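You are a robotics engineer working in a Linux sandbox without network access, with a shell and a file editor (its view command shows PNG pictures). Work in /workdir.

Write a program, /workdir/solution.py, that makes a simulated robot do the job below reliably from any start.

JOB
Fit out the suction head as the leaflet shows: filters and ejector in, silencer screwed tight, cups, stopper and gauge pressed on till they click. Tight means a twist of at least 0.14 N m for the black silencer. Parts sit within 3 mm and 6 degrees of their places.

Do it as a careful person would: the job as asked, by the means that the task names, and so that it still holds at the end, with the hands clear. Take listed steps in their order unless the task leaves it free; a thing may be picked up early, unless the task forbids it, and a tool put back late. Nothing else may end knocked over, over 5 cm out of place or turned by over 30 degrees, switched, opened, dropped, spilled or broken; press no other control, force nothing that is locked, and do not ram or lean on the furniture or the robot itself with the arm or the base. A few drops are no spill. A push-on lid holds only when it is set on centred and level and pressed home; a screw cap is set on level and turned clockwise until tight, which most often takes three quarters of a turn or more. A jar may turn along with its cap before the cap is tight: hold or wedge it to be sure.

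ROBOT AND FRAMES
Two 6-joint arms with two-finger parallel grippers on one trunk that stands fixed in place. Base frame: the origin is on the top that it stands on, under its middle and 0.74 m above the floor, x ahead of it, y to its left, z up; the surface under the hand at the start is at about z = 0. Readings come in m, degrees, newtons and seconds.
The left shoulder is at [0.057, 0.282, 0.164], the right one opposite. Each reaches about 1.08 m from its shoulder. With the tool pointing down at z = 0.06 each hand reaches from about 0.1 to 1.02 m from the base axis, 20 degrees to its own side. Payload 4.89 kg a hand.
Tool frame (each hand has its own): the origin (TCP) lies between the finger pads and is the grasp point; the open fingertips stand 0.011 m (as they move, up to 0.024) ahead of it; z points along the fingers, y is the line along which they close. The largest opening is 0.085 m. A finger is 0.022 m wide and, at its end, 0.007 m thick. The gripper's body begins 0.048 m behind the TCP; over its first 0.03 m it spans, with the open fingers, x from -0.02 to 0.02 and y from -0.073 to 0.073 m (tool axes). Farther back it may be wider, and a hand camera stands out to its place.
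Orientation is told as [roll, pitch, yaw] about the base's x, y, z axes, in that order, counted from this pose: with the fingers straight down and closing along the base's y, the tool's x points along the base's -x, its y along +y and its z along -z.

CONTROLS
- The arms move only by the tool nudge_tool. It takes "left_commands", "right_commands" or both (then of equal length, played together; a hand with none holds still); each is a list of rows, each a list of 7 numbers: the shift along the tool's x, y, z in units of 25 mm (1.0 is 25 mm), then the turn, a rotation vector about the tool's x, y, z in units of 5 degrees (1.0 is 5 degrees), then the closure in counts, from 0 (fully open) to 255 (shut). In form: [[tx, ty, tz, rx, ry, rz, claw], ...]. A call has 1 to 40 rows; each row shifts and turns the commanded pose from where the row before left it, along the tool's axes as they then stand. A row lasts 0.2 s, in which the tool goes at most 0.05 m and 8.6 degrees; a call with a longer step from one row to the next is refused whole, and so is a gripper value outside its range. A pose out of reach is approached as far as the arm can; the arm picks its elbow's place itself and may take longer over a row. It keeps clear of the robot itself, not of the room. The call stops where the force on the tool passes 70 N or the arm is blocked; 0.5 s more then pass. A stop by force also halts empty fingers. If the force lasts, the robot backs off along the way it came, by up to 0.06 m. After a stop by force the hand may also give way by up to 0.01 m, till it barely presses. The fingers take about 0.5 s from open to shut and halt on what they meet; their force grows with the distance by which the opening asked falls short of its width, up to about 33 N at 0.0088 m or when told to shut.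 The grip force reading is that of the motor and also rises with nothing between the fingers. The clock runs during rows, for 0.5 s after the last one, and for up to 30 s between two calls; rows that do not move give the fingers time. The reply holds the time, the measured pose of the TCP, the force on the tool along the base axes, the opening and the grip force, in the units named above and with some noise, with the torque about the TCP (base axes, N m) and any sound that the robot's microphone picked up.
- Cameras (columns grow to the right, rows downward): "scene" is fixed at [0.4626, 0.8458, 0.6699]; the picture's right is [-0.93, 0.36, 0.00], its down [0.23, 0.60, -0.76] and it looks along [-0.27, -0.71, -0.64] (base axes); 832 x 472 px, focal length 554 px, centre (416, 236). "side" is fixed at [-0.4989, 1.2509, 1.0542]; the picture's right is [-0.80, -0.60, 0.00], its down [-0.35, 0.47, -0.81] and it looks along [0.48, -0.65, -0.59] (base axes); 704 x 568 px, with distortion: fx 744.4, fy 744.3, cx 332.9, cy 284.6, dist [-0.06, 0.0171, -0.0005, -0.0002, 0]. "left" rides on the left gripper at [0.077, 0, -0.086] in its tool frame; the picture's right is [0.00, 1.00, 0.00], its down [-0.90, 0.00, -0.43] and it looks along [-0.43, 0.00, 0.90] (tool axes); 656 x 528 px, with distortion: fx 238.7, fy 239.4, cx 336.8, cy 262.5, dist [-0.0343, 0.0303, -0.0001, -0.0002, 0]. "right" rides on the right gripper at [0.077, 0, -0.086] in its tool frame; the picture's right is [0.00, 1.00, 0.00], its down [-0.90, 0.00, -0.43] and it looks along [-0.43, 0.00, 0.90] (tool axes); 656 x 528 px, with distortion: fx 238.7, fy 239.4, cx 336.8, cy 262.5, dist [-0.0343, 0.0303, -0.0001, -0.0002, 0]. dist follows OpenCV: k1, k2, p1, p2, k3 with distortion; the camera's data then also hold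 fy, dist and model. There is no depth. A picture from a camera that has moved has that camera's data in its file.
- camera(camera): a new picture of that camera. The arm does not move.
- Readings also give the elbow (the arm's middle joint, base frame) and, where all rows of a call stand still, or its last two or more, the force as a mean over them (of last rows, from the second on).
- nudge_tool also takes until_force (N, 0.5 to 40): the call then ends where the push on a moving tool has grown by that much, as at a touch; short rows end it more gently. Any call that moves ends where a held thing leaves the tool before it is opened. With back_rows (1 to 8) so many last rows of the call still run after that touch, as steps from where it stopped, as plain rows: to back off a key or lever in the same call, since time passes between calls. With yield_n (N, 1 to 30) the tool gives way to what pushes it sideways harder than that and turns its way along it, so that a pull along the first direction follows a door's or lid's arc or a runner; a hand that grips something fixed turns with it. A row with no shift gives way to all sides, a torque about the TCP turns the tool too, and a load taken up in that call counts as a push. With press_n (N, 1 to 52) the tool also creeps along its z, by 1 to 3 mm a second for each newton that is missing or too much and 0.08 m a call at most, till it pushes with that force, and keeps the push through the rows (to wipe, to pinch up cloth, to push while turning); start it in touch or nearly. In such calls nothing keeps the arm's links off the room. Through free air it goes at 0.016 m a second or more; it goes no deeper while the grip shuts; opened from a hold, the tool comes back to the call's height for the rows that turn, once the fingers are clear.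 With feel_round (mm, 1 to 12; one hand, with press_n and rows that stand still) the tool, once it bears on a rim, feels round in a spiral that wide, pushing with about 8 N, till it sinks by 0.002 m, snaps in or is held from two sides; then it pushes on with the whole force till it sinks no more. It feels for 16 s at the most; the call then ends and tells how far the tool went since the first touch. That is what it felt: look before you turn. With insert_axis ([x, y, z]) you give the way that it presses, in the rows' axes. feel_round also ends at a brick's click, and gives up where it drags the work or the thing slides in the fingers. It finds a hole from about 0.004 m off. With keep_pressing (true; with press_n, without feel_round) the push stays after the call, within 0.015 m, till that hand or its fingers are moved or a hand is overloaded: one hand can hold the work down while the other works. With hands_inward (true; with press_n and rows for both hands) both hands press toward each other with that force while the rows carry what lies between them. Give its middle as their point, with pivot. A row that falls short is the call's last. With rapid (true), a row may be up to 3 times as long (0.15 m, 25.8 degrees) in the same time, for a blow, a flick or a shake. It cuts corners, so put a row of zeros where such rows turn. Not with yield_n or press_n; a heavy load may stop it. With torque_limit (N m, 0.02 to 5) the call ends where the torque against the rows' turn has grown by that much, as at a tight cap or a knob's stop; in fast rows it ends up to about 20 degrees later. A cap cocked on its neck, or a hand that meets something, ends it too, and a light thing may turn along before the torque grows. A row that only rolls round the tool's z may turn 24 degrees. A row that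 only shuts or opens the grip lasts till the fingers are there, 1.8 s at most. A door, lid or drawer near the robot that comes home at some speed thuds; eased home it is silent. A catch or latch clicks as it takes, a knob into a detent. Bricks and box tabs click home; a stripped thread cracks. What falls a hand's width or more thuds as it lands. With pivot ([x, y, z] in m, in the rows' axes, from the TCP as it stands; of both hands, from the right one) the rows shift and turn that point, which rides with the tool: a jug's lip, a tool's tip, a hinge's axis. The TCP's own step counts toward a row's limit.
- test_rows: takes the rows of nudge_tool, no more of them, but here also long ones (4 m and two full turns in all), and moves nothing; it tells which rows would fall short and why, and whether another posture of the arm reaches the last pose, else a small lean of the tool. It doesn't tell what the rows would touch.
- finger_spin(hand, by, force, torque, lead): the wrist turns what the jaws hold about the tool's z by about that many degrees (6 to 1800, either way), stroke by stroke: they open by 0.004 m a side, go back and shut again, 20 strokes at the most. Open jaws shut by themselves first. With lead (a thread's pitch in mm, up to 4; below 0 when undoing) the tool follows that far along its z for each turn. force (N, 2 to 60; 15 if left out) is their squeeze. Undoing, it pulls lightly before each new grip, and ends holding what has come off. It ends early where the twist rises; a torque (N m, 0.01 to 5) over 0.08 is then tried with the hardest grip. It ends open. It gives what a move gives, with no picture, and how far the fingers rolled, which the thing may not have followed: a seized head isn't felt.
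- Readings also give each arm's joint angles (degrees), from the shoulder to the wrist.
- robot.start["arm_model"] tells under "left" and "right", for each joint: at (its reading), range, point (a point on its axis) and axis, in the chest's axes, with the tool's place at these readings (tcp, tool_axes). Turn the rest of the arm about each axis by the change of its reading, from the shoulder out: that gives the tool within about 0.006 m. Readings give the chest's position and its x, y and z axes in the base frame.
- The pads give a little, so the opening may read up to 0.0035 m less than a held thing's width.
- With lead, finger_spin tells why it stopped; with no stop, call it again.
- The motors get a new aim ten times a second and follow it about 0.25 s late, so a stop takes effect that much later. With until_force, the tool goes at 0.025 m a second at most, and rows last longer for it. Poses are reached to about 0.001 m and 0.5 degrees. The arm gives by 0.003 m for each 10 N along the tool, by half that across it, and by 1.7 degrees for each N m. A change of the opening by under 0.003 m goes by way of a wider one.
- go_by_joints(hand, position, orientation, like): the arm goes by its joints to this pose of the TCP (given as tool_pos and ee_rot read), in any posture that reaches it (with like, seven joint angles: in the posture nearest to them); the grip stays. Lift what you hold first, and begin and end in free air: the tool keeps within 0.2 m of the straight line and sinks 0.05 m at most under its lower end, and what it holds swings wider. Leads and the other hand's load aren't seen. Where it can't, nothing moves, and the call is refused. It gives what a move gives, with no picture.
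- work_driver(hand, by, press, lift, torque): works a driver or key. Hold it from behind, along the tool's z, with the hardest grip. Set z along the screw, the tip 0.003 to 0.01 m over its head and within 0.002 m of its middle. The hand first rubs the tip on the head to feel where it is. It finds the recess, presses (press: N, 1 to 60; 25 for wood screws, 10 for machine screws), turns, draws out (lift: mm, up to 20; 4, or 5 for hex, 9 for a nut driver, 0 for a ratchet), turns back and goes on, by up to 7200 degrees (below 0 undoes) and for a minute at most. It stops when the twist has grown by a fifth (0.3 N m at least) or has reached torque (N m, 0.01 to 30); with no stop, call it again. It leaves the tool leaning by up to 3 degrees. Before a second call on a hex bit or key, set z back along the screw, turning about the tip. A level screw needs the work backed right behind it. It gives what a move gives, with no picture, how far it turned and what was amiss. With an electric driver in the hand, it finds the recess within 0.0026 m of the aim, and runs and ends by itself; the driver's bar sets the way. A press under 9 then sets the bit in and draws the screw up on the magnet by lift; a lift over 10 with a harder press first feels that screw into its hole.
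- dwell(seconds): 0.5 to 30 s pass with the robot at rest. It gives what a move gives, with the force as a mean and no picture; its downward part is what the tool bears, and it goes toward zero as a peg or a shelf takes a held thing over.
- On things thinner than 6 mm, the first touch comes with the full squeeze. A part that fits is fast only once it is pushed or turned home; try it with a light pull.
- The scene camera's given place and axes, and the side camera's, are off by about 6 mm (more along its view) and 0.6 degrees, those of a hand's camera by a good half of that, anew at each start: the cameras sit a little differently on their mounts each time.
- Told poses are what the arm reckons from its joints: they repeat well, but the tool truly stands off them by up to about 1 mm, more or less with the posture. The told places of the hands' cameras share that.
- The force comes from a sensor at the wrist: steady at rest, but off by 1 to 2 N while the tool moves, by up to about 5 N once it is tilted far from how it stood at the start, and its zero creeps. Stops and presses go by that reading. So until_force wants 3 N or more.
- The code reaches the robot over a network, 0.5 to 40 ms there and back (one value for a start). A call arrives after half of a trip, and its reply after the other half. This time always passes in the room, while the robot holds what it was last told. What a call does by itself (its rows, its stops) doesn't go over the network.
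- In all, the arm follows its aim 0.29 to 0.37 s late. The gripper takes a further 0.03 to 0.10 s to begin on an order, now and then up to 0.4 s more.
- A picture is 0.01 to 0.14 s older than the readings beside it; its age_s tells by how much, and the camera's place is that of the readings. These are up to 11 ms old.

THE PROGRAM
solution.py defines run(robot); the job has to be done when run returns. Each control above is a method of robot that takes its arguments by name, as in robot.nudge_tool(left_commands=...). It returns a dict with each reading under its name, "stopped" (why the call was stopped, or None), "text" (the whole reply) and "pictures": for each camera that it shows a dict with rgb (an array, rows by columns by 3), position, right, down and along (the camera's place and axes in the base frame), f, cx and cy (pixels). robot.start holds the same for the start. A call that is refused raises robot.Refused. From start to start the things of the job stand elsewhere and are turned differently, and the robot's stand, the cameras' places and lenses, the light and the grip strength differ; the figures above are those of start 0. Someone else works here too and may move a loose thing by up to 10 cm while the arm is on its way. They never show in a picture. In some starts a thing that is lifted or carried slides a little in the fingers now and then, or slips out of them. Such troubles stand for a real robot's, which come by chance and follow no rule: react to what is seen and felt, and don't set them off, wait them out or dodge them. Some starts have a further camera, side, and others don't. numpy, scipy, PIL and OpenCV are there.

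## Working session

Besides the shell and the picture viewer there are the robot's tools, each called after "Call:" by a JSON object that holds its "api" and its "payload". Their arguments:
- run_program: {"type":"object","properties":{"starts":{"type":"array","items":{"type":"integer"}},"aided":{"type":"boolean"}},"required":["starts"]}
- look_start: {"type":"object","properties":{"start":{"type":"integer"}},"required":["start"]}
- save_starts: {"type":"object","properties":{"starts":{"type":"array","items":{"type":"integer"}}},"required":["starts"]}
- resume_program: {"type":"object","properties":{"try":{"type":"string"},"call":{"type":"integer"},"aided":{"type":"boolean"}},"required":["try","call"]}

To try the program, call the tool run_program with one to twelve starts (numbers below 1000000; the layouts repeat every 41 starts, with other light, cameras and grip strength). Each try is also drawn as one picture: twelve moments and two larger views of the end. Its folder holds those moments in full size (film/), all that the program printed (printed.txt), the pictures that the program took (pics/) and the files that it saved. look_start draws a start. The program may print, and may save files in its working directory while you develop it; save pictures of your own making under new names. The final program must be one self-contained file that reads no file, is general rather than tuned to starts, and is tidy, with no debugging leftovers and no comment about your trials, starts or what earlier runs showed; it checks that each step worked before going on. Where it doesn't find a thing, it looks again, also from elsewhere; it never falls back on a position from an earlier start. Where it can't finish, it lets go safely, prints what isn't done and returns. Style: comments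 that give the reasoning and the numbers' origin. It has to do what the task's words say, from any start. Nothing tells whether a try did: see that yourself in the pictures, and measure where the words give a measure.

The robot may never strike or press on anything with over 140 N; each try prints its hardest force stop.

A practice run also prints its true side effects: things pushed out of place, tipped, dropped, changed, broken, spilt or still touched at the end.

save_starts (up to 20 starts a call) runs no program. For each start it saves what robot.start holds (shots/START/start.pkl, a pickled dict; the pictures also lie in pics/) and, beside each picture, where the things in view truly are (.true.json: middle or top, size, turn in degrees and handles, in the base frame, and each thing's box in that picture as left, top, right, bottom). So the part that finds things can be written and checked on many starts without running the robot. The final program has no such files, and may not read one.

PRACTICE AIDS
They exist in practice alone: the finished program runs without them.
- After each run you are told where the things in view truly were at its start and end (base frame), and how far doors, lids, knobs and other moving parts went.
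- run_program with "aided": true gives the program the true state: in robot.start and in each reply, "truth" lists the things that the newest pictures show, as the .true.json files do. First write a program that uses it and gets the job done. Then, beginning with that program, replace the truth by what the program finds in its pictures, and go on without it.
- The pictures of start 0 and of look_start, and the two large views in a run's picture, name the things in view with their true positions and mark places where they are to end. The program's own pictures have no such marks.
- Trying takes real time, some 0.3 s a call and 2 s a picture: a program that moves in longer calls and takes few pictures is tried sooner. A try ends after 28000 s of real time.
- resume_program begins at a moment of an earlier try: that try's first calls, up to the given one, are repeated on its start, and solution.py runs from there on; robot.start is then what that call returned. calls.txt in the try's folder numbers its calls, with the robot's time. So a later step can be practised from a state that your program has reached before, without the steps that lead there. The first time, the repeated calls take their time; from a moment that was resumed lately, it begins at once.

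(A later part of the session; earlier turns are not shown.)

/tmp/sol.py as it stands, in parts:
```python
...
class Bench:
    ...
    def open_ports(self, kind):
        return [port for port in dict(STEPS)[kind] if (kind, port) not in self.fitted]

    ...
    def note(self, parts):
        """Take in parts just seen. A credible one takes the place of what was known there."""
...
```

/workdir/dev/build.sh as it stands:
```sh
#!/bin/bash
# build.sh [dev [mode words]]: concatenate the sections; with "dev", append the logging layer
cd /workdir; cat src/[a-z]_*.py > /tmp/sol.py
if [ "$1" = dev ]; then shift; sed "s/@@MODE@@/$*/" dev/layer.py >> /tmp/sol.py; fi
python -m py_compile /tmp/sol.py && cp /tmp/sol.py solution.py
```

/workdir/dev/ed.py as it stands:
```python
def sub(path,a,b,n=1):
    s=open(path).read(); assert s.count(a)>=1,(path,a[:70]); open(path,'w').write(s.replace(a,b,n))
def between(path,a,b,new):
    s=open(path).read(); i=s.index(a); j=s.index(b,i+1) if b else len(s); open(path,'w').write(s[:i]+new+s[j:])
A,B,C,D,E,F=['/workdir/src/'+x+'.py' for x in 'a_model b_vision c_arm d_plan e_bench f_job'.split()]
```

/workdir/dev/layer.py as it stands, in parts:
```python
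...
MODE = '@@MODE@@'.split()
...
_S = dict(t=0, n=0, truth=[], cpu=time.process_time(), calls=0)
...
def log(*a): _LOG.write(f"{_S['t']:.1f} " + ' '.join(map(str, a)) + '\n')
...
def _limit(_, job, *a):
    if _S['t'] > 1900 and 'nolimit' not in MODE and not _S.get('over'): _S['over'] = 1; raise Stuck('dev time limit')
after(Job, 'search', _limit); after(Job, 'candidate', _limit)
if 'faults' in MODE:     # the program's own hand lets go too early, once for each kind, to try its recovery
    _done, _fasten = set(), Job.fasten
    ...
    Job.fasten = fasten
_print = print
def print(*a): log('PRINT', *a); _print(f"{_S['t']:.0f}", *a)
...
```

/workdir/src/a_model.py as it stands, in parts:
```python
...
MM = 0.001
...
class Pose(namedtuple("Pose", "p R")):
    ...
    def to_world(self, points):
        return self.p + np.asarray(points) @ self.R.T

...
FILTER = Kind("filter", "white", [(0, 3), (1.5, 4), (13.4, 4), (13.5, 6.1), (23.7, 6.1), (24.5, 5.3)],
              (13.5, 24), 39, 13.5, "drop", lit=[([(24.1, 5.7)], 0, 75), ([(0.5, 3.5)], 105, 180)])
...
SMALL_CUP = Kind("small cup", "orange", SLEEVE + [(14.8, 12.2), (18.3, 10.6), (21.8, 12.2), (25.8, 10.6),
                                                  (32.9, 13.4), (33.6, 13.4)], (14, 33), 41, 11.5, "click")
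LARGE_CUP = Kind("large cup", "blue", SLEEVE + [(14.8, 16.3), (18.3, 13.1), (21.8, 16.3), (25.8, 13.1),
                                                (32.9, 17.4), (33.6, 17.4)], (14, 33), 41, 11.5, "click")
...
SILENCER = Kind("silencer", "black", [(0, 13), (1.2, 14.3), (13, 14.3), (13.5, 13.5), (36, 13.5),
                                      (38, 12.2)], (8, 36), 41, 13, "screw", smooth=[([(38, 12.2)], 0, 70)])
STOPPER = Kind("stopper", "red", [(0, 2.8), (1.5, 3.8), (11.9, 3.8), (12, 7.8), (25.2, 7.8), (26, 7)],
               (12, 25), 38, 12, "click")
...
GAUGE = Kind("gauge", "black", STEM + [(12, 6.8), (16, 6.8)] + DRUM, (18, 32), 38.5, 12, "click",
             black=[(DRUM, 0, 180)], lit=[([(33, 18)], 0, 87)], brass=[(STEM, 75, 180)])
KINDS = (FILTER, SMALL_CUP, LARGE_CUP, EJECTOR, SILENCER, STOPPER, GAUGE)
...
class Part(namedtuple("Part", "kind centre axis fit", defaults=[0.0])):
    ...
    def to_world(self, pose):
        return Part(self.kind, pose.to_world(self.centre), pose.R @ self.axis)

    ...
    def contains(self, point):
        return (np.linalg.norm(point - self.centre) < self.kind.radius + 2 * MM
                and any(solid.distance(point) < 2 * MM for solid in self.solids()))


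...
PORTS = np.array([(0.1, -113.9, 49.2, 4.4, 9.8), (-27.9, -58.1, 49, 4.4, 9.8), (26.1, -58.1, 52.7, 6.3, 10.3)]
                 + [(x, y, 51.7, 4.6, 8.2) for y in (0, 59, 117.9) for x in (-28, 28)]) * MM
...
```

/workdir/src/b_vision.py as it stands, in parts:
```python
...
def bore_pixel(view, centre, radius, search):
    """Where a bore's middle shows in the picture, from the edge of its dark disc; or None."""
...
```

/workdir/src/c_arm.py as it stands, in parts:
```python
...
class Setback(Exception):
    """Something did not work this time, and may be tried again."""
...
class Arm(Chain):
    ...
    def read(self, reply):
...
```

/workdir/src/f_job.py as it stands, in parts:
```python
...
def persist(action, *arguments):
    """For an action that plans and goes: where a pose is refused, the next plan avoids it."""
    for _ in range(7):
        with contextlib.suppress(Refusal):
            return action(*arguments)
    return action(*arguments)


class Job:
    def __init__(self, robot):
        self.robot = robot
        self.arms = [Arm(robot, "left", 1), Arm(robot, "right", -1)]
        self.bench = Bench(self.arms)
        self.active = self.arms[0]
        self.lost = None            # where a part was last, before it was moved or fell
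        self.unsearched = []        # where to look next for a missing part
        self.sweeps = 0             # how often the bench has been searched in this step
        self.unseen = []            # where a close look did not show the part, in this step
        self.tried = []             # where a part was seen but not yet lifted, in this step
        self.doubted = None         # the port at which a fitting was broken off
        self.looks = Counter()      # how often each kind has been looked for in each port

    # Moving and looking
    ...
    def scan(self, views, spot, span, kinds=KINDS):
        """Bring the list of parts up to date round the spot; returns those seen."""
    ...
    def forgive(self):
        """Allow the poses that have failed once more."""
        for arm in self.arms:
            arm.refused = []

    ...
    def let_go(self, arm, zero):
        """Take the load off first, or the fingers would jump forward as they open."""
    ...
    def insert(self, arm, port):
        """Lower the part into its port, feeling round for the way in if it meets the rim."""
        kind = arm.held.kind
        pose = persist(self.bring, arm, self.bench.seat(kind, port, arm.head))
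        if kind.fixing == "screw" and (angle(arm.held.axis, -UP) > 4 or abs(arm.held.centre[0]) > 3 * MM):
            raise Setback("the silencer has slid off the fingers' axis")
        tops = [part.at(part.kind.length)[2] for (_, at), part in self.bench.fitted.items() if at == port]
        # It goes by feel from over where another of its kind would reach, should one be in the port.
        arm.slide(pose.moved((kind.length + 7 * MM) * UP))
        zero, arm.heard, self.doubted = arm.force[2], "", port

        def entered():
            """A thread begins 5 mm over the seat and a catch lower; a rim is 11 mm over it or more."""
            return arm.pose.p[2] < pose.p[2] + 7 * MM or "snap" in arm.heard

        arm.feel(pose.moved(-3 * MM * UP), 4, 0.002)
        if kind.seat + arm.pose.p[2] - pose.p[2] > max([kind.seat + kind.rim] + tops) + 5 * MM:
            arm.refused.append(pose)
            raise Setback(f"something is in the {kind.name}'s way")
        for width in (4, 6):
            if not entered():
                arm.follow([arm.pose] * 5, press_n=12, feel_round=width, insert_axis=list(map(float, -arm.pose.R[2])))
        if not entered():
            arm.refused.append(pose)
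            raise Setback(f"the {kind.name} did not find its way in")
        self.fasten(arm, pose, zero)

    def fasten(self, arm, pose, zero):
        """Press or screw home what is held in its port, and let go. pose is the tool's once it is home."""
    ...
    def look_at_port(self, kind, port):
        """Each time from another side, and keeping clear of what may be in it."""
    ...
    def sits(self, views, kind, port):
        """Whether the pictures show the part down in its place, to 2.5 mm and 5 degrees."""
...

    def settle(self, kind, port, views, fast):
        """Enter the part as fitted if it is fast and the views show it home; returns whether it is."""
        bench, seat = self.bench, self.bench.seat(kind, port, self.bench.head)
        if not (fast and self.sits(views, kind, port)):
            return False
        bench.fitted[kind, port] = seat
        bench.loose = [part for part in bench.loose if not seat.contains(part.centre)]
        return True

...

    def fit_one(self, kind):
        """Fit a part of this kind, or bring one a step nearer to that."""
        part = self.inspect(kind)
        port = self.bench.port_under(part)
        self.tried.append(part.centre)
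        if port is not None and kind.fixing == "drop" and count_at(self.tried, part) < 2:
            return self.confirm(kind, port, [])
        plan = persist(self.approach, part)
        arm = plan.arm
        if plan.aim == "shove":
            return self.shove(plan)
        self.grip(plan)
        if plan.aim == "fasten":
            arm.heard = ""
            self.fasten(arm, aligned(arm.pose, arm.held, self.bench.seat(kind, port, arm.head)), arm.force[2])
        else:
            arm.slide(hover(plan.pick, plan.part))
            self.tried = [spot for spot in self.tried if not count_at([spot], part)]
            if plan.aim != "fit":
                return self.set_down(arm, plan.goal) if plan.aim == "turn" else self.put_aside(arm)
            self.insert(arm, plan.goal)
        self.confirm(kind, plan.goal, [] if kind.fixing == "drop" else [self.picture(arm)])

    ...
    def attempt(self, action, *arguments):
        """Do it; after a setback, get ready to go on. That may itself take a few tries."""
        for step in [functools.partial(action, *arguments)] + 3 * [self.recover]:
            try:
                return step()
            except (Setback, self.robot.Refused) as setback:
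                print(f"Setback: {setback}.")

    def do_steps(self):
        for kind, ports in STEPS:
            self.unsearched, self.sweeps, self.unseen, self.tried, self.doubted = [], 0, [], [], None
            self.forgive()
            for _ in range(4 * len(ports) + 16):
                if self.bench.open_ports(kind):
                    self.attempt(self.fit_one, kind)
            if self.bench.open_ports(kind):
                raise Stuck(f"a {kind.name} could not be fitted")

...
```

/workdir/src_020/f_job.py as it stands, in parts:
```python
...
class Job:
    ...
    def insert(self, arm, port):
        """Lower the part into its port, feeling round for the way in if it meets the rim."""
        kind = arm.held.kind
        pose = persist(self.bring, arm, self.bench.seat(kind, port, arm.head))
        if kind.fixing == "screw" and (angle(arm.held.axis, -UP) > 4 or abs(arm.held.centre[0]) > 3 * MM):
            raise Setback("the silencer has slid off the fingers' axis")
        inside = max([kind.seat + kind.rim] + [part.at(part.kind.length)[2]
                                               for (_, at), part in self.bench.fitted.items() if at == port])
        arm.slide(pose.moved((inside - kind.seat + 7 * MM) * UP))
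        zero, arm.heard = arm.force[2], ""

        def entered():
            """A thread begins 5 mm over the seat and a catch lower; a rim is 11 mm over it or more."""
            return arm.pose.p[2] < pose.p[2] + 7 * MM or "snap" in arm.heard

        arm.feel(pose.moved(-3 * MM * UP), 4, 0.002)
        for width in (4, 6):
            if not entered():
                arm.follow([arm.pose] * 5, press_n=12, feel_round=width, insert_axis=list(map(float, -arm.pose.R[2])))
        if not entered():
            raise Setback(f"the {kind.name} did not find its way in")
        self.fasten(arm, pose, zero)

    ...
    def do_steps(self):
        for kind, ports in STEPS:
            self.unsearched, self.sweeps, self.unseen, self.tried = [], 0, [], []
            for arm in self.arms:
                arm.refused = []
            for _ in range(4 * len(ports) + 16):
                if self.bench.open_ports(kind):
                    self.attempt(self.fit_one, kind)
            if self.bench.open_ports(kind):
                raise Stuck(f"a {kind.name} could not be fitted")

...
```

```bash
cd /workdir; export OMP_NUM_THREADS=1; python - <<'E'
exec(open('dev/ed.py').read())
sub(F,'''        self.doubted = None         # the port at which a fitting was broken off
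        self.looks = Counter()      # how often each kind has been looked for in each port
''','''        self.begun = set()          # each kind and port whose fitting has been begun
        self.looks = Counter()      # how often that has been looked at
''')
sub(F,'''            self.unsearched, self.sweeps, self.unseen, self.tried, self.doubted = [], 0, [], [], None
            self.forgive()
            for _ in range(4 * len(ports) + 16):
''','''            self.unsearched, self.sweeps, self.unseen, self.tried = [], 0, [], []
            self.forgive()
            for _ in range(4 * len(ports) + 16):
                for port in self.bench.open_ports(kind):
                    if (kind, port) in self.begun:
                        self.attempt(self.examine, kind, port)
''')
sub(F,'''zero, arm.heard, self.doubted = arm.force[2], "", port''','''zero, arm.heard = arm.force[2], ""''')
sub(F,'''        kind = arm.held.kind
        pose = persist(self.bring, arm, self.bench.seat(kind, port, arm.head))
''','''        kind = arm.held.kind
        self.begun.add((kind, port))
        pose = persist(self.bring, arm, self.bench.seat(kind, port, arm.head))
''')
between(F,'''    def settle(''','''    def fit_one(''','''    def enter(self, views, kind, port):
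        """Enter the part as fitted if the views show it so, and return whether they do."""
        bench, seat = self.bench, self.bench.seat(kind, port, self.bench.head)
        if not self.sits(views, kind, port):
            return False
        bench.fitted[kind, port] = seat
        bench.loose = [part for part in bench.loose if not seat.contains(part.centre)]
        return True

    def confirm(self, kind, port, views):
        """These views have to show the part in its place, or else those from one of two sides."""
        self.begun.add((kind, port))
        looks = itertools.chain([views] if views else [], (self.look_at_port(kind, port) for _ in range(2)))
        if not any(self.enter(views, kind, port) for views in looks):
            self.lost = self.bench.seat(kind, port, self.bench.head).centre
            raise Setback(f"the {kind.name} does not sit in its place")

    def examine(self, kind, port):
        """See what a fitting that was broken off has left at the port, or the next would run into it."""
        self.begun.remove((kind, port))
        bench, views = self.bench, self.look_at_port(kind, port)
        if not (kind.fixing == "drop" and self.enter(views, kind, port)):       # others may not be fast yet
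            seen = self.scan(views, bench.seat(kind, port, bench.head).centre, 0.08, [kind])
            bench.note([part for part in seen if part.fit > bench.CREDIBLE])

    # The steps

''')
sub(F,'''            arm.heard = ""
            self.fasten(''','''            self.begun.add((kind, port))
            arm.heard = ""
            self.fasten(''')
E
awk 'length>118 {print FILENAME": "FNR}' src/*.py; sed -n '/    def insert/,/def fasten/p;/# Checking it/,$p' src/f_job.py
```

```text
src/f_job.py: 430
    def insert(self, arm, port):
        """Lower the part into its port, feeling round for the way in if it meets the rim."""
        kind = arm.held.kind
        self.begun.add((kind, port))
        pose = persist(self.bring, arm, self.bench.seat(kind, port, arm.head))
        if kind.fixing == "screw" and (angle(arm.held.axis, -UP) > 4 or abs(arm.held.centre[0]) > 3 * MM):
            raise Setback("the silencer has slid off the fingers' axis")
        tops = [part.at(part.kind.length)[2] for (_, at), part in self.bench.fitted.items() if at == port]
        # It goes by feel from over where another of its kind would reach, should one be in the port.
        arm.slide(pose.moved((kind.length + 7 * MM) * UP))
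        zero, arm.heard = arm.force[2], ""

        def entered():
            """A thread begins 5 mm over the seat and a catch lower; a rim is 11 mm over it or more."""
            return arm.pose.p[2] < pose.p[2] + 7 * MM or "snap" in arm.heard

        arm.feel(pose.moved(-3 * MM * UP), 4, 0.002)
        if kind.seat + arm.pose.p[2] - pose.p[2] > max([kind.seat + kind.rim] + tops) + 5 * MM:
            arm.refused.append(pose)
            raise Setback(f"something is in the {kind.name}'s way")
        for width in (4, 6):
            if not entered():
                arm.follow([arm.pose] * 5, press_n=12, feel_round=width, insert_axis=list(map(float, -arm.pose.R[2])))
        if not entered():
            arm.refused.append(pose)
            raise Setback(f"the {kind.name} did not find its way in")
        self.fasten(arm, pose, zero)

    def fasten(self, arm, pose, zero):
    # Checking it

    def look_at_port(self, kind, port):
        """Each time from another side, and keeping clear of what may be in it."""
        bench, seat = self.bench, self.bench.seat(kind, port, self.bench.head)
        like = turn(UP, 70 * self.looks[kind, port]) @ self.active.pose.R
        self.looks[kind, port] += 1
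        bench.fitted[kind, port] = seat
        try:
            return self.look_at(seat.centre, CLOSE, self.active, like)
        finally:
            del bench.fitted[kind, port]

    def sits(self, views, kind, port):
        """Whether the pictures show the part down in its place, to 2.5 mm and 5 degrees."""
        head = self.head_for(views)
        seat, least = self.bench.seat(kind, port, head), 0.3
        seen = seated(views, seat)
        if kind.fixing == "drop":       # nothing was felt to take hold, and it might lie across the port
            rival = identify(kind, views, seat.centre, self.bench.supports)
            if rival.fit > seen.fit and self.bench.port_under(rival) != port:
                return False
            # Against sunlit metal a filter hardly shows, but it does hide the dark bore.
            if all(bore_pixel(view, head.to_world(PORTS[port, :3]), PORTS[port, 3], 2 * MM) is None for view in views):
                least = 1.5 * HUNCH
        return seen.fit > least and angle(seen.axis, UP) < 5 and np.linalg.norm(seen.centre - seat.centre) < 2.5 * MM

    def enter(self, views, kind, port):
        """Enter the part as fitted if the views show it so, and return whether they do."""
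        bench, seat = self.bench, self.bench.seat(kind, port, self.bench.head)
        if not self.sits(views, kind, port):
            return False
        bench.fitted[kind, port] = seat
        bench.loose = [part for part in bench.loose if not seat.contains(part.centre)]
        return True

    def confirm(self, kind, port, views):
        """These views have to show the part in its place, or else those from one of two sides."""
        self.begun.add((kind, port))
        looks = itertools.chain([views] if views else [], (self.look_at_port(kind, port) for _ in range(2)))
        if not any(self.enter(views, kind, port) for views in looks):
            self.lost = self.bench.seat(kind, port, self.bench.head).centre
            raise Setback(f"the {kind.name} does not sit in its place")

    def examine(self, kind, port):
        """See what a fitting that was broken off has left at the port, or the next would run into it."""
        self.begun.remove((kind, port))
        bench, views = self.bench, self.look_at_port(kind, port)
        if not (kind.fixing == "drop" and self.enter(views, kind, port)):       # others may not be fast yet
            seen = self.scan(views, bench.seat(kind, port, bench.head).centre, 0.08, [kind])
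            bench.note([part for part in seen if part.fit > bench.CREDIBLE])

    # The steps

    def fit_one(self, kind):
        """Fit a part of this kind, or bring one a step nearer to that."""
        part = self.inspect(kind)
        port = self.bench.port_under(part)
        self.tried.append(part.centre)
        if port is not None and kind.fixing == "drop" and count_at(self.tried, part) < 2:
            return self.confirm(kind, port, [])
        plan = persist(self.approach, part)
        arm = plan.arm
        if plan.aim == "shove":
            return self.shove(plan)
        self.grip(plan)
        if plan.aim == "fasten":
            self.begun.add((kind, port))
            arm.heard = ""
            self.fasten(arm, aligned(arm.pose, arm.held, self.bench.seat(kind, port, arm.head)), arm.force[2])
        else:
            arm.slide(hover(plan.pick, plan.part))
            self.tried = [spot for spot in self.tried if not count_at([spot], part)]
            if plan.aim != "fit":
                return self.set_down(arm, plan.goal) if plan.aim == "turn" else self.put_aside(arm)
            self.insert(arm, plan.goal)
        self.confirm(kind, plan.goal, [] if kind.fixing == "drop" else [self.picture(arm)])

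    def recover(self):
        """Bring the working hand back to free air, empty."""
        arm = self.active
        if arm.has_lost():
            arm.held, self.lost = None, arm.pose.p
        if not arm.held and not arm.opening:
            arm.set_fingers(min(arm.gap + PLAYS[1], arm.WIDE))
        if arm.pose.p[2] < arm.free_height - 2 * MM:
            arm.feel(lifted(arm.pose, arm.free_height - arm.pose.p[2]), 20, 0.005)
        if arm.held:
            self.put_aside(arm)

    def attempt(self, action, *arguments):
        """Do it; after a setback, get ready to go on. That may itself take a few tries."""
        for step in [functools.partial(action, *arguments)] + 3 * [self.recover]:
            try:
                return step()
            except (Setback, self.robot.Refused) as setback:
                print(f"Setback: {setback}.")

    def do_steps(self):
        for kind, ports in STEPS:
            self.unsearched, self.sweeps, self.unseen, self.tried = [], 0, [], []
            self.forgive()
            for _ in range(4 * len(ports) + 16):
                for port in self.bench.open_ports(kind):
                    if (kind, port) in self.begun:
                        self.attempt(self.examine, kind, port)
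                if self.bench.open_ports(kind):
                    self.attempt(self.fit_one, kind)
            if self.bench.open_ports(kind):
                raise Stuck(f"a {kind.name} could not be fitted")

    def review(self):
        """Look at all that shows on the head once more: a later step may have upset it."""
        bench = self.bench
        for ports in ((END_PORT, PLAIN_PORT, BRASS_PORT), (3, 4, 5, 6, 7, 8)):
            middle = bench.head.to_world([*PORTS[list(ports), :2].mean(0), 0.06])
            views = self.look_at(middle, CLOSE + 0.03, self.active)
            for kind, port in list(bench.fitted):
                if port in ports and kind.fixing != "drop":
                    self.attempt(self.confirm, kind, port, views)

    def work(self):
        self.survey()
        self.do_steps()
        self.attempt(self.review)
        self.do_steps()

    def finish(self):
        self.attempt(self.recover)
        self.attempt(self.go, self.active, self.active.rest)
        left = [f"{len(self.bench.open_ports(kind))} x {kind.name}" for kind in KINDS if self.bench.open_ports(kind)]
        print("Not done: " + ", ".join(left) + "." if left else "Done: all parts are fitted.")


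def run(robot):
    job = Job(robot)
    try:
        job.work()
    except (Stuck, Setback, robot.Refused) as reason:
        print(f"Giving up: {reason}.")
    job.finish()
```

```bash
cd /workdir; export OMP_NUM_THREADS=1; python - <<'E'
exec(open('dev/ed.py').read())
sub(F,'''            if all(bore_pixel(view, head.to_world(PORTS[port, :3]), PORTS[port, 3], 2 * MM) is None for view in views):
''','''            bore = head.to_world(PORTS[port, :3])
            if all(bore_pixel(view, bore, PORTS[port, 3], 2 * MM) is None for view in views):
''')
s=open('dev/layer.py').read()
i=s.index("if 'faults' in MODE:"); j=s.index('_print = print')
s=s[:i]+'''if 'faults' in MODE:     # faults of the program's own making, once each, to try its recovery
    _done, _fasten, _sits, _blind = set(), Job.fasten, Job.sits, {}
    def _variant(job): return int(abs(job.bench.head.p[1]) * 1e6) % 2
    def fasten(job, arm, pose, zero):
        kind = arm.held.kind
        if kind not in _done:
            _done.add(kind)
            if kind is SILENCER and _variant(job):
                log('FAULT fake jam'); _S['jam'] = 1
            elif kind in (SILENCER, (SMALL_CUP, LARGE_CUP)[_variant(job)], (STOPPER, GAUGE)[_variant(job)]):
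                log('FAULT let go', kind.name); job.let_go(arm, zero); raise Setback('injected')
        return _fasten(job, arm, pose, zero)
    def sits(job, views, kind, port):
        ok = _sits(job, views, kind, port)
        review = any(f.name == 'review' for f in traceback.extract_stack())
        key = (kind, review)
        if key in ((FILTER, False), ((LARGE_CUP, SMALL_CUP)[_variant(job)], False), ((GAUGE, SILENCER)[_variant(job)], True)):
            _blind[key] = _blind.get(key, 0) + 1
            if _blind[key] <= 3: log('FAULT blind', kind.name, port); return False
        return ok
    Job.fasten, Job.sits = fasten, sits
    _scan = Job.scan
    def scan(job, views, spot, span, kinds=KINDS):
        parts = _scan(job, views, spot, span, kinds)
        if _variant(job) and _blind.get((FILTER, False)) == 3:
            parts = [p for p in parts if not (p.kind is FILTER and p.centre[2] > 0.04)]
        return parts
    Job.scan = scan
'''+s[j:]
s=s.replace("_S['t'] > 1900","_S['t'] > 2000")
open('dev/layer.py','w').write(s)
E
dev/build.sh dev faults
```

```text
(no output)
```

Call:
{"api": "run_program", "payload": {"starts": [44,47,49,50,51], "aided": true}}

```text
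start 44: the program ran to its end; ended at 1362 s after 733 calls; force stops 0; side effects: none; picture: runs/022_start44/film.png
truly, at the start (base frame, m): white filter middle [0.223, -0.13, 0.012], turned -86.0 degrees; white filter middle [0.109, -0.053, 0.012], turned 156.0 degrees; white filter middle [0.477, -0.292, 0.012], turned -158.0 degrees; white filter middle [0.138, -0.304, 0.012], turned 87.0 degrees; white filter middle [0.442, -0.43, 0.012], turned 141.0 degrees; white filter middle [0.351, -0.033, 0.012], turned -170.0 degrees; green ejector cartridge middle [0.456, -0.18, 0.005], turned 99.0 degrees; large suction cup middle [0.569, 0.247, 0.017], turned 164.0 degrees; small suction cup middle [0.487, 0.322, 0.017], turned -77.0 degrees; large suction cup middle [0.175, 0.099, 0.017], turned -12.0 degrees; large suction cup middle [0.217, 0.174, 0.017], turned -142.0 degrees; small suction cup middle [0.207, 0.354, 0.017], turned -66.0 degrees; large suction cup middle [0.326, 0.159, 0.017], turned 8.0 degrees; black silencer middle [0.427, 0.037, 0.019], turned 115.0 degrees; red stopper middle [0.297, -0.421, 0.013], turned 93.0 degrees; vacuum gauge middle [0.391, -0.114, 0.017], turned -35.0 degrees
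truly, at the end (base frame, m): white filter middle [0.313, -0.005, 0.051], turned -39.0 degrees; white filter middle [0.313, 0.054, 0.051], turned -159.0 degrees; white filter middle [0.257, 0.055, 0.051], turned -113.0 degrees; white filter middle [0.258, 0.114, 0.051], turned -144.0 degrees; white filter middle [0.257, -0.004, 0.051], turned -126.0 degrees; green ejector cartridge middle [0.311, -0.062, 0.054], turned -31.0 degrees; large suction cup middle [0.313, 0.114, 0.058], turned 59.0 degrees; small suction cup middle [0.313, 0.055, 0.058], turned -122.0 degrees; large suction cup middle [0.257, 0.114, 0.058], turned 4.0 degrees; large suction cup middle [0.313, -0.004, 0.058], turned -157.0 degrees; small suction cup middle [0.257, 0.055, 0.058], turned 144.0 degrees; large suction cup middle [0.257, -0.004, 0.058], turned 54.0 degrees; black silencer middle [0.311, -0.062, 0.06], turned 101.0 degrees; red stopper middle [0.257, -0.062, 0.051], turned -147.0 degrees; vacuum gauge middle [0.285, -0.118, 0.055], turned -35.0 degrees; filter board middle [0.355, -0.285, 0.011], turned -90.0 degrees
185 Setback: the filter does not sit in its place.
242 Setback: something is in the filter's way.
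532 Setback: the small cup does not sit in its place.
641 Setback: injected.
989 Setback: the silencer has jammed high on its thread.
1230 Setback: injected.
1278 Setback: the silencer does not sit in its place.
1362 Done: all parts are fitted.

start 47: the program ran to its end; ended at 1330 s after 752 calls; force stops 0; side effects: none; picture: runs/022_start47/film.png
truly, at the start (base frame, m): white filter middle [0.061, -0.078, 0.012], turned 29.0 degrees; white filter middle [0.271, 0.149, 0.012], turned 177.0 degrees; white filter middle [0.37, -0.33, 0.012], turned 100.0 degrees; white filter middle [0.379, 0.144, 0.012], turned 45.0 degrees; white filter middle [0.229, -0.285, 0.018], turned 57.0 degrees; white filter middle [0.249, -0.039, 0.012], turned 8.0 degrees; green ejector cartridge middle [0.055, -0.136, 0.018], turned -97.0 degrees; large suction cup middle [0.332, 0.141, 0.017], turned -180.0 degrees; small suction cup middle [0.181, 0.561, 0.017], turned 26.0 degrees; large suction cup middle [0.139, 0.305, 0.017], turned 142.0 degrees; large suction cup middle [0.277, 0.091, 0.017], turned 77.0 degrees; small suction cup middle [0.39, 0.399, 0.017], turned -143.0 degrees; large suction cup middle [0.348, 0.241, 0.017], turned -13.0 degrees; black silencer middle [0.261, -0.343, 0.019], turned -158.0 degrees; red stopper middle [0.331, 0.097, 0.013], turned 40.0 degrees; vacuum gauge middle [0.361, -0.03, 0.017], turned 168.0 degrees
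truly, at the end (base frame, m): white filter middle [0.157, 0.214, 0.051], turned 30.0 degrees; white filter middle [0.157, 0.096, 0.051], turned 161.0 degrees; white filter middle [0.157, 0.155, 0.051], turned -139.0 degrees; white filter middle [0.213, 0.156, 0.051], turned 30.0 degrees; white filter middle [0.213, 0.096, 0.051], turned 115.0 degrees; white filter middle [0.213, 0.214, 0.051], turned 7.0 degrees; green ejector cartridge middle [0.211, 0.038, 0.054], turned -95.0 degrees; large suction cup middle [0.213, 0.214, 0.058], turned 84.0 degrees; small suction cup middle [0.213, 0.155, 0.058], turned 160.0 degrees; large suction cup middle [0.157, 0.214, 0.058], turned 22.0 degrees; large suction cup middle [0.157, 0.096, 0.058], turned 61.0 degrees; small suction cup middle [0.157, 0.155, 0.058], turned 143.0 degrees; large suction cup middle [0.213, 0.096, 0.058], turned -42.0 degrees; black silencer middle [0.211, 0.038, 0.06], turned 31.0 degrees; red stopper middle [0.157, 0.038, 0.051], turned -94.0 degrees; vacuum gauge middle [0.185, -0.018, 0.055], turned -162.0 degrees
174 Setback: the filter does not sit in its place.
501 Setback: injected.
622 Setback: the large cup does not sit in its place.
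684 Setback: the large cup slipped out of the fingers.
908 Setback: injected.
1187 Setback: injected.
1256 Setback: the gauge does not sit in its place.
1330 Done: all parts are fitted.

start 49: the program ran to its end; ended at 1085 s after 636 calls; force stops 0; side effects: none; picture: runs/022_start49/film.png
truly, at the start (base frame, m): white filter middle [0.446, 0.006, 0.012], turned 50.0 degrees; white filter middle [0.521, -0.115, 0.012], turned -140.0 degrees; white filter middle [0.382, 0.082, 0.012], turned -16.0 degrees; white filter middle [0.383, 0.014, 0.012], turned 168.0 degrees; white filter middle [0.087, 0.005, 0.012], turned -43.0 degrees; white filter middle [0.344, -0.304, 0.012], turned 73.0 degrees; green ejector cartridge middle [0.164, -0.27, 0.018], turned 80.0 degrees; large suction cup middle [0.206, 0.476, 0.017], turned -60.0 degrees; small suction cup middle [0.461, 0.305, 0.017], turned 15.0 degrees; large suction cup middle [0.417, 0.244, 0.017], turned 2.0 degrees; large suction cup middle [0.393, 0.171, 0.017], turned -26.0 degrees; small suction cup middle [0.404, 0.361, 0.023], turned -173.0 degrees; large suction cup middle [0.515, 0.43, 0.017], turned 12.0 degrees; black silencer middle [0.121, -0.118, 0.019], turned 71.0 degrees; red stopper middle [0.405, -0.291, 0.013], turned 15.0 degrees; vacuum gauge middle [0.462, -0.118, 0.017], turned -34.0 degrees
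truly, at the end (base frame, m): white filter middle [0.313, 0.263, 0.051], turned 81.0 degrees; white filter middle [0.257, 0.205, 0.051], turned -64.0 degrees; white filter middle [0.257, 0.264, 0.051], turned 14.0 degrees; white filter middle [0.257, 0.145, 0.051], turned -177.0 degrees; white filter middle [0.313, 0.204, 0.051], turned 1.0 degrees; white filter middle [0.313, 0.146, 0.051], turned 134.0 degrees; green ejector cartridge middle [0.311, 0.087, 0.054], turned -110.0 degrees; large suction cup middle [0.313, 0.264, 0.058], turned -165.0 degrees; small suction cup middle [0.313, 0.205, 0.058], turned -1.0 degrees; large suction cup middle [0.313, 0.146, 0.058], turned -28.0 degrees; large suction cup middle [0.257, 0.146, 0.058], turned -41.0 degrees; small suction cup middle [0.257, 0.205, 0.058], turned -144.0 degrees; large suction cup middle [0.257, 0.264, 0.058], turned 22.0 degrees; black silencer middle [0.311, 0.088, 0.06], turned 103.0 degrees; red stopper middle [0.257, 0.088, 0.051], turned 76.0 degrees; vacuum gauge middle [0.285, 0.032, 0.055], turned -4.0 degrees
180 Setback: the filter does not sit in its place.
475 Setback: injected.
572 Setback: the large cup does not sit in its place.
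795 Setback: injected.
934 Setback: injected.
1013 Setback: the gauge does not sit in its place.
1086 Done: all parts are fitted.

start 50: the program ran to its end; ended at 1794 s after 888 calls; force stops 1, the hardest at 70 N; side effects: none; picture: runs/022_start50/film.png
truly, at the start (base frame, m): white filter middle [0.407, -0.364, 0.018], turned 69.0 degrees; white filter middle [0.176, -0.307, 0.012], turned -178.0 degrees; white filter middle [0.228, -0.43, 0.012], turned 65.0 degrees; white filter middle [0.31, -0.024, 0.012], turned 78.0 degrees; white filter middle [0.341, 0.026, 0.012], turned 96.0 degrees; white filter middle [0.399, -0.166, 0.018], turned -72.0 degrees; green ejector cartridge middle [0.092, -0.21, 0.018], turned 130.0 degrees; large suction cup middle [0.165, 0.2, 0.017], turned -129.0 degrees; small suction cup middle [0.312, 0.192, 0.012], turned -5.0 degrees; large suction cup middle [0.448, 0.313, 0.016], turned -94.0 degrees; large suction cup middle [0.344, 0.144, 0.017], turned 142.0 degrees; small suction cup middle [0.178, 0.267, 0.017], turned -41.0 degrees; large suction cup middle [0.419, 0.055, 0.017], turned -70.0 degrees; black silencer middle [0.216, -0.274, 0.014], turned -94.0 degrees; red stopper middle [0.426, -0.003, 0.013], turned -39.0 degrees; vacuum gauge middle [0.346, -0.434, 0.017], turned 97.0 degrees
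truly, at the end (base frame, m): white filter middle [0.263, 0.055, 0.051], turned 128.0 degrees; white filter middle [0.263, 0.114, 0.051], turned 110.0 degrees; white filter middle [0.207, -0.004, 0.051], turned 123.0 degrees; white filter middle [0.207, 0.114, 0.051], turned 111.0 degrees; white filter middle [0.263, -0.004, 0.051], turned -42.0 degrees; green ejector cartridge middle [0.261, -0.062, 0.054], turned -7.0 degrees; large suction cup middle [0.207, -0.004, 0.058], turned 127.0 degrees; small suction cup middle [0.263, 0.055, 0.058], turned -39.0 degrees; large suction cup middle [0.207, 0.114, 0.058], turned -125.0 degrees; large suction cup middle [0.263, -0.004, 0.058], turned 127.0 degrees; small suction cup middle [0.207, 0.055, 0.058], turned 169.0 degrees; large suction cup middle [0.263, 0.114, 0.058], turned -70.0 degrees; black silencer middle [0.261, -0.062, 0.06], turned 159.0 degrees; red stopper middle [0.207, -0.062, 0.051], turned -97.0 degrees; vacuum gauge middle [0.235, -0.118, 0.055], turned 177.0 degrees; parts bin middle [0.545, -0.53, 0.063], turned -90.0 degrees
198 Setback: the filter does not sit in its place.
251 Setback: something is in the filter's way.
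556 Setback: the small cup does not sit in its place.
665 Setback: the large cup slipped out of the fingers.
723 Setback: injected.
881 Setback: the ejector slipped out of the fingers.
1009 Setback: the silencer slipped out of the fingers.
1079 Setback: the fingers did not close on the silencer.
1156 Setback: the fingers did not close on the silencer.
1379 Setback: the silencer has jammed high on its thread.
1675 Setback: injected.
1719 Setback: the silencer does not sit in its place.
1794 Done: all parts are fitted.

start 51: the program ran to its end; ended at 1635 s after 843 calls; force stops 0; side effects: none; picture: runs/022_start51/film.png
truly, at the start (base frame, m): white filter middle [0.074, -0.198, 0.012], turned -92.0 degrees; white filter middle [0.181, -0.395, 0.012], turned -77.0 degrees; white filter middle [0.432, -0.3, 0.012], turned 78.0 degrees; white filter middle [0.15, -0.255, 0.012], turned -175.0 degrees; white filter middle [0.296, -0.09, 0.012], turned -177.0 degrees; white filter middle [0.459, -0.411, 0.012], turned -37.0 degrees; green ejector cartridge middle [0.482, -0.326, 0.018], turned -163.0 degrees; large suction cup middle [0.186, 0.273, 0.017], turned -141.0 degrees; small suction cup middle [0.473, 0.236, 0.017], turned -146.0 degrees; large suction cup middle [0.373, 0.057, 0.017], turned -138.0 degrees; large suction cup middle [0.111, 0.093, 0.017], turned 31.0 degrees; small suction cup middle [0.196, 0.147, 0.017], turned -56.0 degrees; large suction cup middle [0.43, 0.317, 0.017], turned 130.0 degrees; black silencer middle [0.297, -0.48, 0.019], turned 123.0 degrees; red stopper middle [0.109, -0.01, 0.013], turned -91.0 degrees; vacuum gauge middle [0.365, -0.126, 0.017], turned 54.0 degrees
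truly, at the end (base frame, m): white filter middle [0.263, 0.064, 0.051], turned -78.0 degrees; white filter middle [0.263, -0.054, 0.051], turned 122.0 degrees; white filter middle [0.207, 0.064, 0.051], turned 169.0 degrees; white filter middle [0.207, -0.054, 0.051], turned -133.0 degrees; green ejector cartridge middle [0.261, -0.112, 0.054], turned -119.0 degrees; large suction cup middle [0.207, 0.064, 0.058], turned 69.0 degrees; small suction cup middle [0.263, 0.005, 0.058], turned -175.0 degrees; large suction cup middle [0.207, -0.054, 0.058], turned -168.0 degrees; large suction cup middle [0.263, -0.054, 0.058], turned 45.0 degrees; small suction cup middle [0.207, 0.005, 0.058], turned -71.0 degrees; large suction cup middle [0.263, 0.064, 0.058], turned 84.0 degrees; black silencer middle [0.261, -0.112, 0.06], turned 66.0 degrees; red stopper middle [0.207, -0.112, 0.051], turned -45.0 degrees; vacuum gauge middle [0.235, -0.168, 0.055], turned 54.0 degrees; filter board middle [0.305, -0.335, 0.011], turned -90.0 degrees; parts bin middle [0.545, -0.58, 0.063], turned -90.0 degrees
187 Setback: the filter does not sit in its place.
241 Setback: something is in the filter's way.
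596 Setback: the small cup does not sit in its place.
701 Setback: injected.
959 Setback: the silencer has jammed high on its thread.
1140 Setback: the fingers did not close on the stopper.
1490 Setback: injected.
1552 Setback: the silencer does not sit in its place.
1635 Done: all parts are fitted.
```

```bash
cd /workdir; ls; ls runs | tail -20; wc -l src/*.py; cp -r src src_022 2>/dev/null; cat dev/build.sh
```

```text
dev
pics
runs
shots
solution.py
src
src_013
src_016
src_017
src_018
src_019
src_020
start0
019_start25
019_start27
019_start28
019_start30
020_start45
020_start53
020_start56
020_start58
020_start61
020_start69
020_start70
021_start44
021_start47
021_start49
021_start50
022_start44
022_start47
022_start49
022_start50
022_start51
   392 src/a_model.py
   571 src/b_vision.py
   262 src/c_arm.py
   206 src/d_plan.py
   187 src/e_bench.py
   548 src/f_job.py
  2166 total
#!/bin/bash
# build.sh [dev [mode words]]: concatenate the sections; with "dev", append the logging layer
cd /workdir; cat src/[a-z]_*.py > /tmp/sol.py
if [ "$1" = dev ]; then shift; sed "s/@@MODE@@/$*/" dev/layer.py >> /tmp/sol.py; fi
python -m py_compile /tmp/sol.py && cp /tmp/sol.py solution.py
```

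```bash
cd /workdir; ls runs/022_start50; grep -n -i "force" runs/022_start50/log.txt | head -20; cat runs/022_start50/printed.txt | head -80
```

```text
calls.txt
film
film.png
log.txt
pics
printed.txt
solution.py
survey.pkl
v000.pkl
v001.pkl
v002.pkl
v003.pkl
v004.pkl
v005.pkl
v006.pkl
v007.pkl
v008.pkl
v009.pkl
v010.pkl
v011.pkl
v012.pkl
v013.pkl
v014.pkl
v015.pkl
v016.pkl
v017.pkl
v018.pkl
v019.pkl
v020.pkl
v021.pkl
v022.pkl
v023.pkl
v024.pkl
v025.pkl
v026.pkl
v027.pkl
v028.pkl
v029.pkl
v030.pkl
v031.pkl
v032.pkl
v033.pkl
v034.pkl
v035.pkl
v036.pkl
v037.pkl
v038.pkl
v039.pkl
v040.pkl
v041.pkl
v042.pkl
v043.pkl
v044.pkl
v045.pkl
v046.pkl
v047.pkl
v048.pkl
v049.pkl
v050.pkl
v051.pkl
v052.pkl
v053.pkl
v054.pkl
v055.pkl
v056.pkl
v057.pkl
v058.pkl
v059.pkl
v060.pkl
v061.pkl
v062.pkl
v063.pkl
v064.pkl
v065.pkl
v066.pkl
v067.pkl
v068.pkl
v069.pkl
v070.pkl
v071.pkl
v072.pkl
v073.pkl
v074.pkl
v075.pkl
v076.pkl
v077.pkl
v078.pkl
v079.pkl
v080.pkl
v081.pkl
v082.pkl
v083.pkl
v084.pkl
v085.pkl
v086.pkl
v087.pkl
v088.pkl
v089.pkl
v090.pkl
v091.pkl
v092.pkl
v093.pkl
v094.pkl
v095.pkl
v096.pkl
v097.pkl
v098.pkl
v099.pkl
v100.pkl
v101.pkl
v102.pkl
v103.pkl
v104.pkl
v105.pkl
v106.pkl
v107.pkl
v108.pkl
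v109.pkl
v110.pkl
v111.pkl
v112.pkl
v113.pkl
v114.pkl
v115.pkl
v116.pkl
v117.pkl
v118.pkl
v119.pkl
v120.pkl
v121.pkl
v122.pkl
v123.pkl
v124.pkl
v125.pkl
v126.pkl
v127.pkl
v128.pkl
v129.pkl
v130.pkl
v131.pkl
v132.pkl
v133.pkl
v134.pkl
v135.pkl
v136.pkl
v137.pkl
v138.pkl
v139.pkl
v140.pkl
v141.pkl
v142.pkl
v143.pkl
v144.pkl
v145.pkl
v146.pkl
v147.pkl
v148.pkl
v149.pkl
v150.pkl
v151.pkl
v152.pkl
v153.pkl
v154.pkl
v155.pkl
v156.pkl
v157.pkl
v158.pkl
v159.pkl
v160.pkl
v161.pkl
v162.pkl
v163.pkl
v164.pkl
v165.pkl
v166.pkl
v167.pkl
v168.pkl
v169.pkl
v170.pkl
v171.pkl
v172.pkl
v173.pkl
v174.pkl
v175.pkl
v176.pkl
v177.pkl
v178.pkl
v179.pkl
v180.pkl
v181.pkl
v182.pkl
v183.pkl
v184.pkl
v185.pkl
v186.pkl
v187.pkl
v188.pkl
v189.pkl
v190.pkl
v191.pkl
v192.pkl
v193.pkl
v194.pkl
v195.pkl
v196.pkl
v197.pkl
103:168.8   #105 feel<descend<grip<fit_one r n11 {'until_force': 5} (310.0,-23.5,40.4) [-0.2, -0.3, 14.7] F [0.1, -0.5, 0.5] gap26.3   
110:179.1   #112 feel<insert<fit_one<do_steps r n19 {'until_force': 4} (207.0,-3.3,91.1) [0.2, -0.2, 59.9] F [0.3, -0.6, -0.2] gap12.6 stopped in row 13 (right hand): the force on the tool changed by as much as was asked; the commanded pose now   
145:242.0   #148 feel<descend<grip<fit_one r n11 {'until_force': 5} (398.2,-164.5,46.9) [0.0, -0.4, 14.9] F [0.0, -0.2, 0.5] gap26.3   
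152:250.9   #155 feel<insert<fit_one<do_steps r n19 {'until_force': 4} (206.9,-3.0,104.6) [0.2, -0.4, 60.3] F [-0.3, -0.8, 1.4] gap12.6 stopped in row 6 (right hand): the force on the tool changed by as much as was asked; the commanded pose now l  
154:253.4   #156 feel<recover<do_steps r n9 {'until_force': 20} (206.9,-3.1,140.1) [0.2, -0.4, 60.3] F [-0.1, -0.5, -0.6] gap12.6   
159:259.4   #161 feel<set_down<put_aside<recover r n6 {'until_force': 3} (340.1,-39.2,46.8) [0.0, -0.2, 30.3] F [-0.2, 0.0, 0.3] gap12.6   
160:261.2   #162 feel<set_down<put_aside<recover r n9 {'until_force': 3} (340.7,-39.8,41.0) [0.1, -0.2, 30.3] F [-0.2, -0.6, 0.4] gap12.6 stopped in row 6 (right hand): the force on the tool changed by as much as was asked; the commanded pose now l  
176:291.3   #179 feel<descend<grip<fit_one r n12 {'until_force': 5} (340.1,-40.2,39.8) [-0.3, 0.2, 30.0] F [0.3, -0.3, -0.4] gap25.9   
183:302.2   #186 feel<insert<fit_one<do_steps r n19 {'until_force': 4} (262.7,-4.3,78.7) [0.0, 0.0, 44.9] F [-0.5, 0.1, 0.7] gap12.6 stopped in row 19 (right hand): the force on the tool changed by as much as was asked; the commanded pose now   
199:345.6   #203 feel<descend<grip<fit_one r n11 {'until_force': 5} (184.7,-296.0,36.1) [0.5, 30.0, 45.4] F [-1.3, 0.7, 0.7] gap25.5   
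206:358.2   #210 feel<insert<fit_one<do_steps r n19 {'until_force': 4} (216.8,65.1,75.3) [0.2, 29.9, 44.6] F [-1.1, 1.1, 0.9] gap12.6 stopped in row 19 (right hand): the force on the tool changed by as much as was asked; the commanded pose now   
222:385.6   #227 feel<descend<grip<fit_one r n12 {'until_force': 5} (406.3,-362.7,45.6) [-0.1, -0.1, -14.9] F [0.2, -0.3, -0.2] gap26.6   
229:397.2   #234 feel<insert<fit_one<do_steps r n19 {'until_force': 4} (262.7,55.8,91.5) [0.1, 0.1, 45.0] F [0.3, -0.1, 0.0] gap12.6 stopped in row 12 (right hand): the force on the tool changed by as much as was asked; the commanded pose now   
246:432.3   #252 feel<descend<grip<fit_one r n12 {'until_force': 5} (339.7,25.9,40.2) [0.0, -0.2, 45.0] F [0.2, 0.4, 0.2] gap25.9   
253:443.4   #259 feel<insert<fit_one<do_steps r n19 {'until_force': 4} (206.3,114.5,79.5) [-0.2, 0.2, 60.0] F [0.3, 0.2, 0.9] gap11.8 stopped in row 19 (right hand): the force on the tool changed by as much as was asked; the commanded pose now   
269:465.7   #276 feel<descend<grip<fit_one r n12 {'until_force': 5} (241.8,-430.1,36.0) [0.1, 30.2, 0.0] F [-0.8, 0.1, 0.7] gap26.6   
276:480.2   #283 feel<insert<fit_one<do_steps r n19 {'until_force': 4} (273.0,124.0,75.0) [0.1, 29.6, 45.1] F [-1.3, 0.4, 1.5] gap12.6 stopped in row 19 (right hand): the force on the tool changed by as much as was asked; the commanded pose now   
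293:526.6   #302 feel<descend<grip<fit_one l n11 {'until_force': 5} (310.6,181.6,32.5) [0.1, -25.7, 82.0] F [-0.6, 0.3, 0.9] gap40.7   
300:540.4   #309 feel<insert<fit_one<do_steps l n23 {'until_force': 4} (282.1,60.5,79.2) [0.6, 60.0, 15.4] F [-1.6, -2.6, 1.0] gap25.5 stopped in row 19 (left hand): the force on the tool changed by as much as was asked; the commanded pose now l  
336:596.4   #346 feel<descend<grip<fit_one l n12 {'until_force': 5} (262.2,55.0,80.5) [0.1, 0.1, -44.8] F [0.1, 0.5, 0.6] gap41.1   
198 Setback: the filter does not sit in its place.
251 Setback: something is in the filter's way.
556 Setback: the small cup does not sit in its place.
665 Setback: the large cup slipped out of the fingers.
723 Setback: injected.
881 Setback: the ejector slipped out of the fingers.
1009 Setback: the silencer slipped out of the fingers.
1079 Setback: the fingers did not close on the silencer.
1156 Setback: the fingers did not close on the silencer.
1379 Setback: the silencer has jammed high on its thread.
1675 Setback: injected.
1719 Setback: the silencer does not sit in its place.
1794 Done: all parts are fitted.
```

```bash
cd /workdir; grep -n "stopped" runs/022_start50/log.txt | grep -v "changed by as much" | cut -c1-330 | head -30
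```

```text
111:185.6   #113 insert<fit_one<do_steps r n5 {'press_n': 12, 'feel_round': 4} (206.9,-4.9,79.5) [0.6, -1.0, 60.4] F [0.2, 1.3, 0.7] gap12.6 stopped in row 5 (right hand): it sank and bears again, or is held from two sides; the commanded pose is now t {'the right tool went since the first touch': [0.0, -0.0015, 0.0001]} 
230:400.1   #235 insert<fit_one<do_steps r n5 {'press_n': 12, 'feel_round': 4} (262.3,54.7,78.6) [-0.1, 0.0, 45.1] F [-0.3, -0.1, 1.5] gap12.6 stopped in row 5 (right hand): it sank and bears again, or is held from two sides; the commanded pose is now t {'the right tool went since the first touch': [-0.0003, -0.0005, -0.012]} 
301:543.2   #310 insert<fit_one<do_steps l n5 {'press_n': 12, 'feel_round': 4} (282.1,60.6,69.1) [0.3, 61.3, 15.1] F [-1.8, -1.7, 2.5] gap25.5 stopped in row 5 (left hand): it sank and bears again, or is held from two sides; the commanded pose is now th {'the left tool went since the first touch': [0.0001, -0.0002, -0.0014], 'he
376:665.3   #385 travel<go<bring<persist l n28  (267.7,21.2,129.8) [-28.0, -50.4, -157.4] F [-1.4, -1.4, 1.4] gap0.0 stopped in row 25 (left hand): the held thing left the tool; the commanded pose is now the measured one  
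445:777.3   #456 insert<fit_one<do_steps l n5 {'press_n': 12, 'feel_round': 4} (205.3,-0.8,79.4) [0.7, -15.0, -60.1] F [-0.1, -0.3, 1.2] gap34.4 stopped in row 5 (left hand): it sank and bears again, or is held from two sides; the commanded pose is now th {'the left tool went since the first touch': [-0.0001, -0.0011, -0.0007], 
503:881.3   #513 travel<go<bring<persist r n14  (146.2,-134.1,147.1) [-0.8, -8.6, -7.4] F [-0.4, -0.1, 0.2] gap0.0 stopped in row 7 (right hand): the held thing left the tool; the commanded pose is now the measured one {'heard': 'thud'} 
567:1009.4   #580 slide<fit_one<do_steps r n8  (215.0,-240.9,134.4) [15.0, -0.1, 176.2] F [-0.6, -0.1, -0.2] gap0.0 stopped in row 8 (right hand): the held thing left the tool; the commanded pose is now the measured one  
611:1156.3   #627 set_fingers<grip<fit_one<do_steps r n1  (265.0,-246.3,57.9) [-12.2, -6.1, -18.7] F [-1.1, 1.4, 4.5] gap0.0 stopped in row 1 (right hand): the force on the tool passed its limit at 70 N (the readings are from after the  
796:1672.4   #813 insert<fit_one<do_steps r n5 {'press_n': 12, 'feel_round': 4} (233.8,-119.1,78.9) [-0.1, 0.0, 45.0] F [-0.7, -0.1, 1.4] gap39.6 stopped in row 5 (right hand): it sank and bears again, or is held from two sides; the commanded pose is now t {'the right tool went since the first touch': [0.0, -0.0006, -0.0008], 'h
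```

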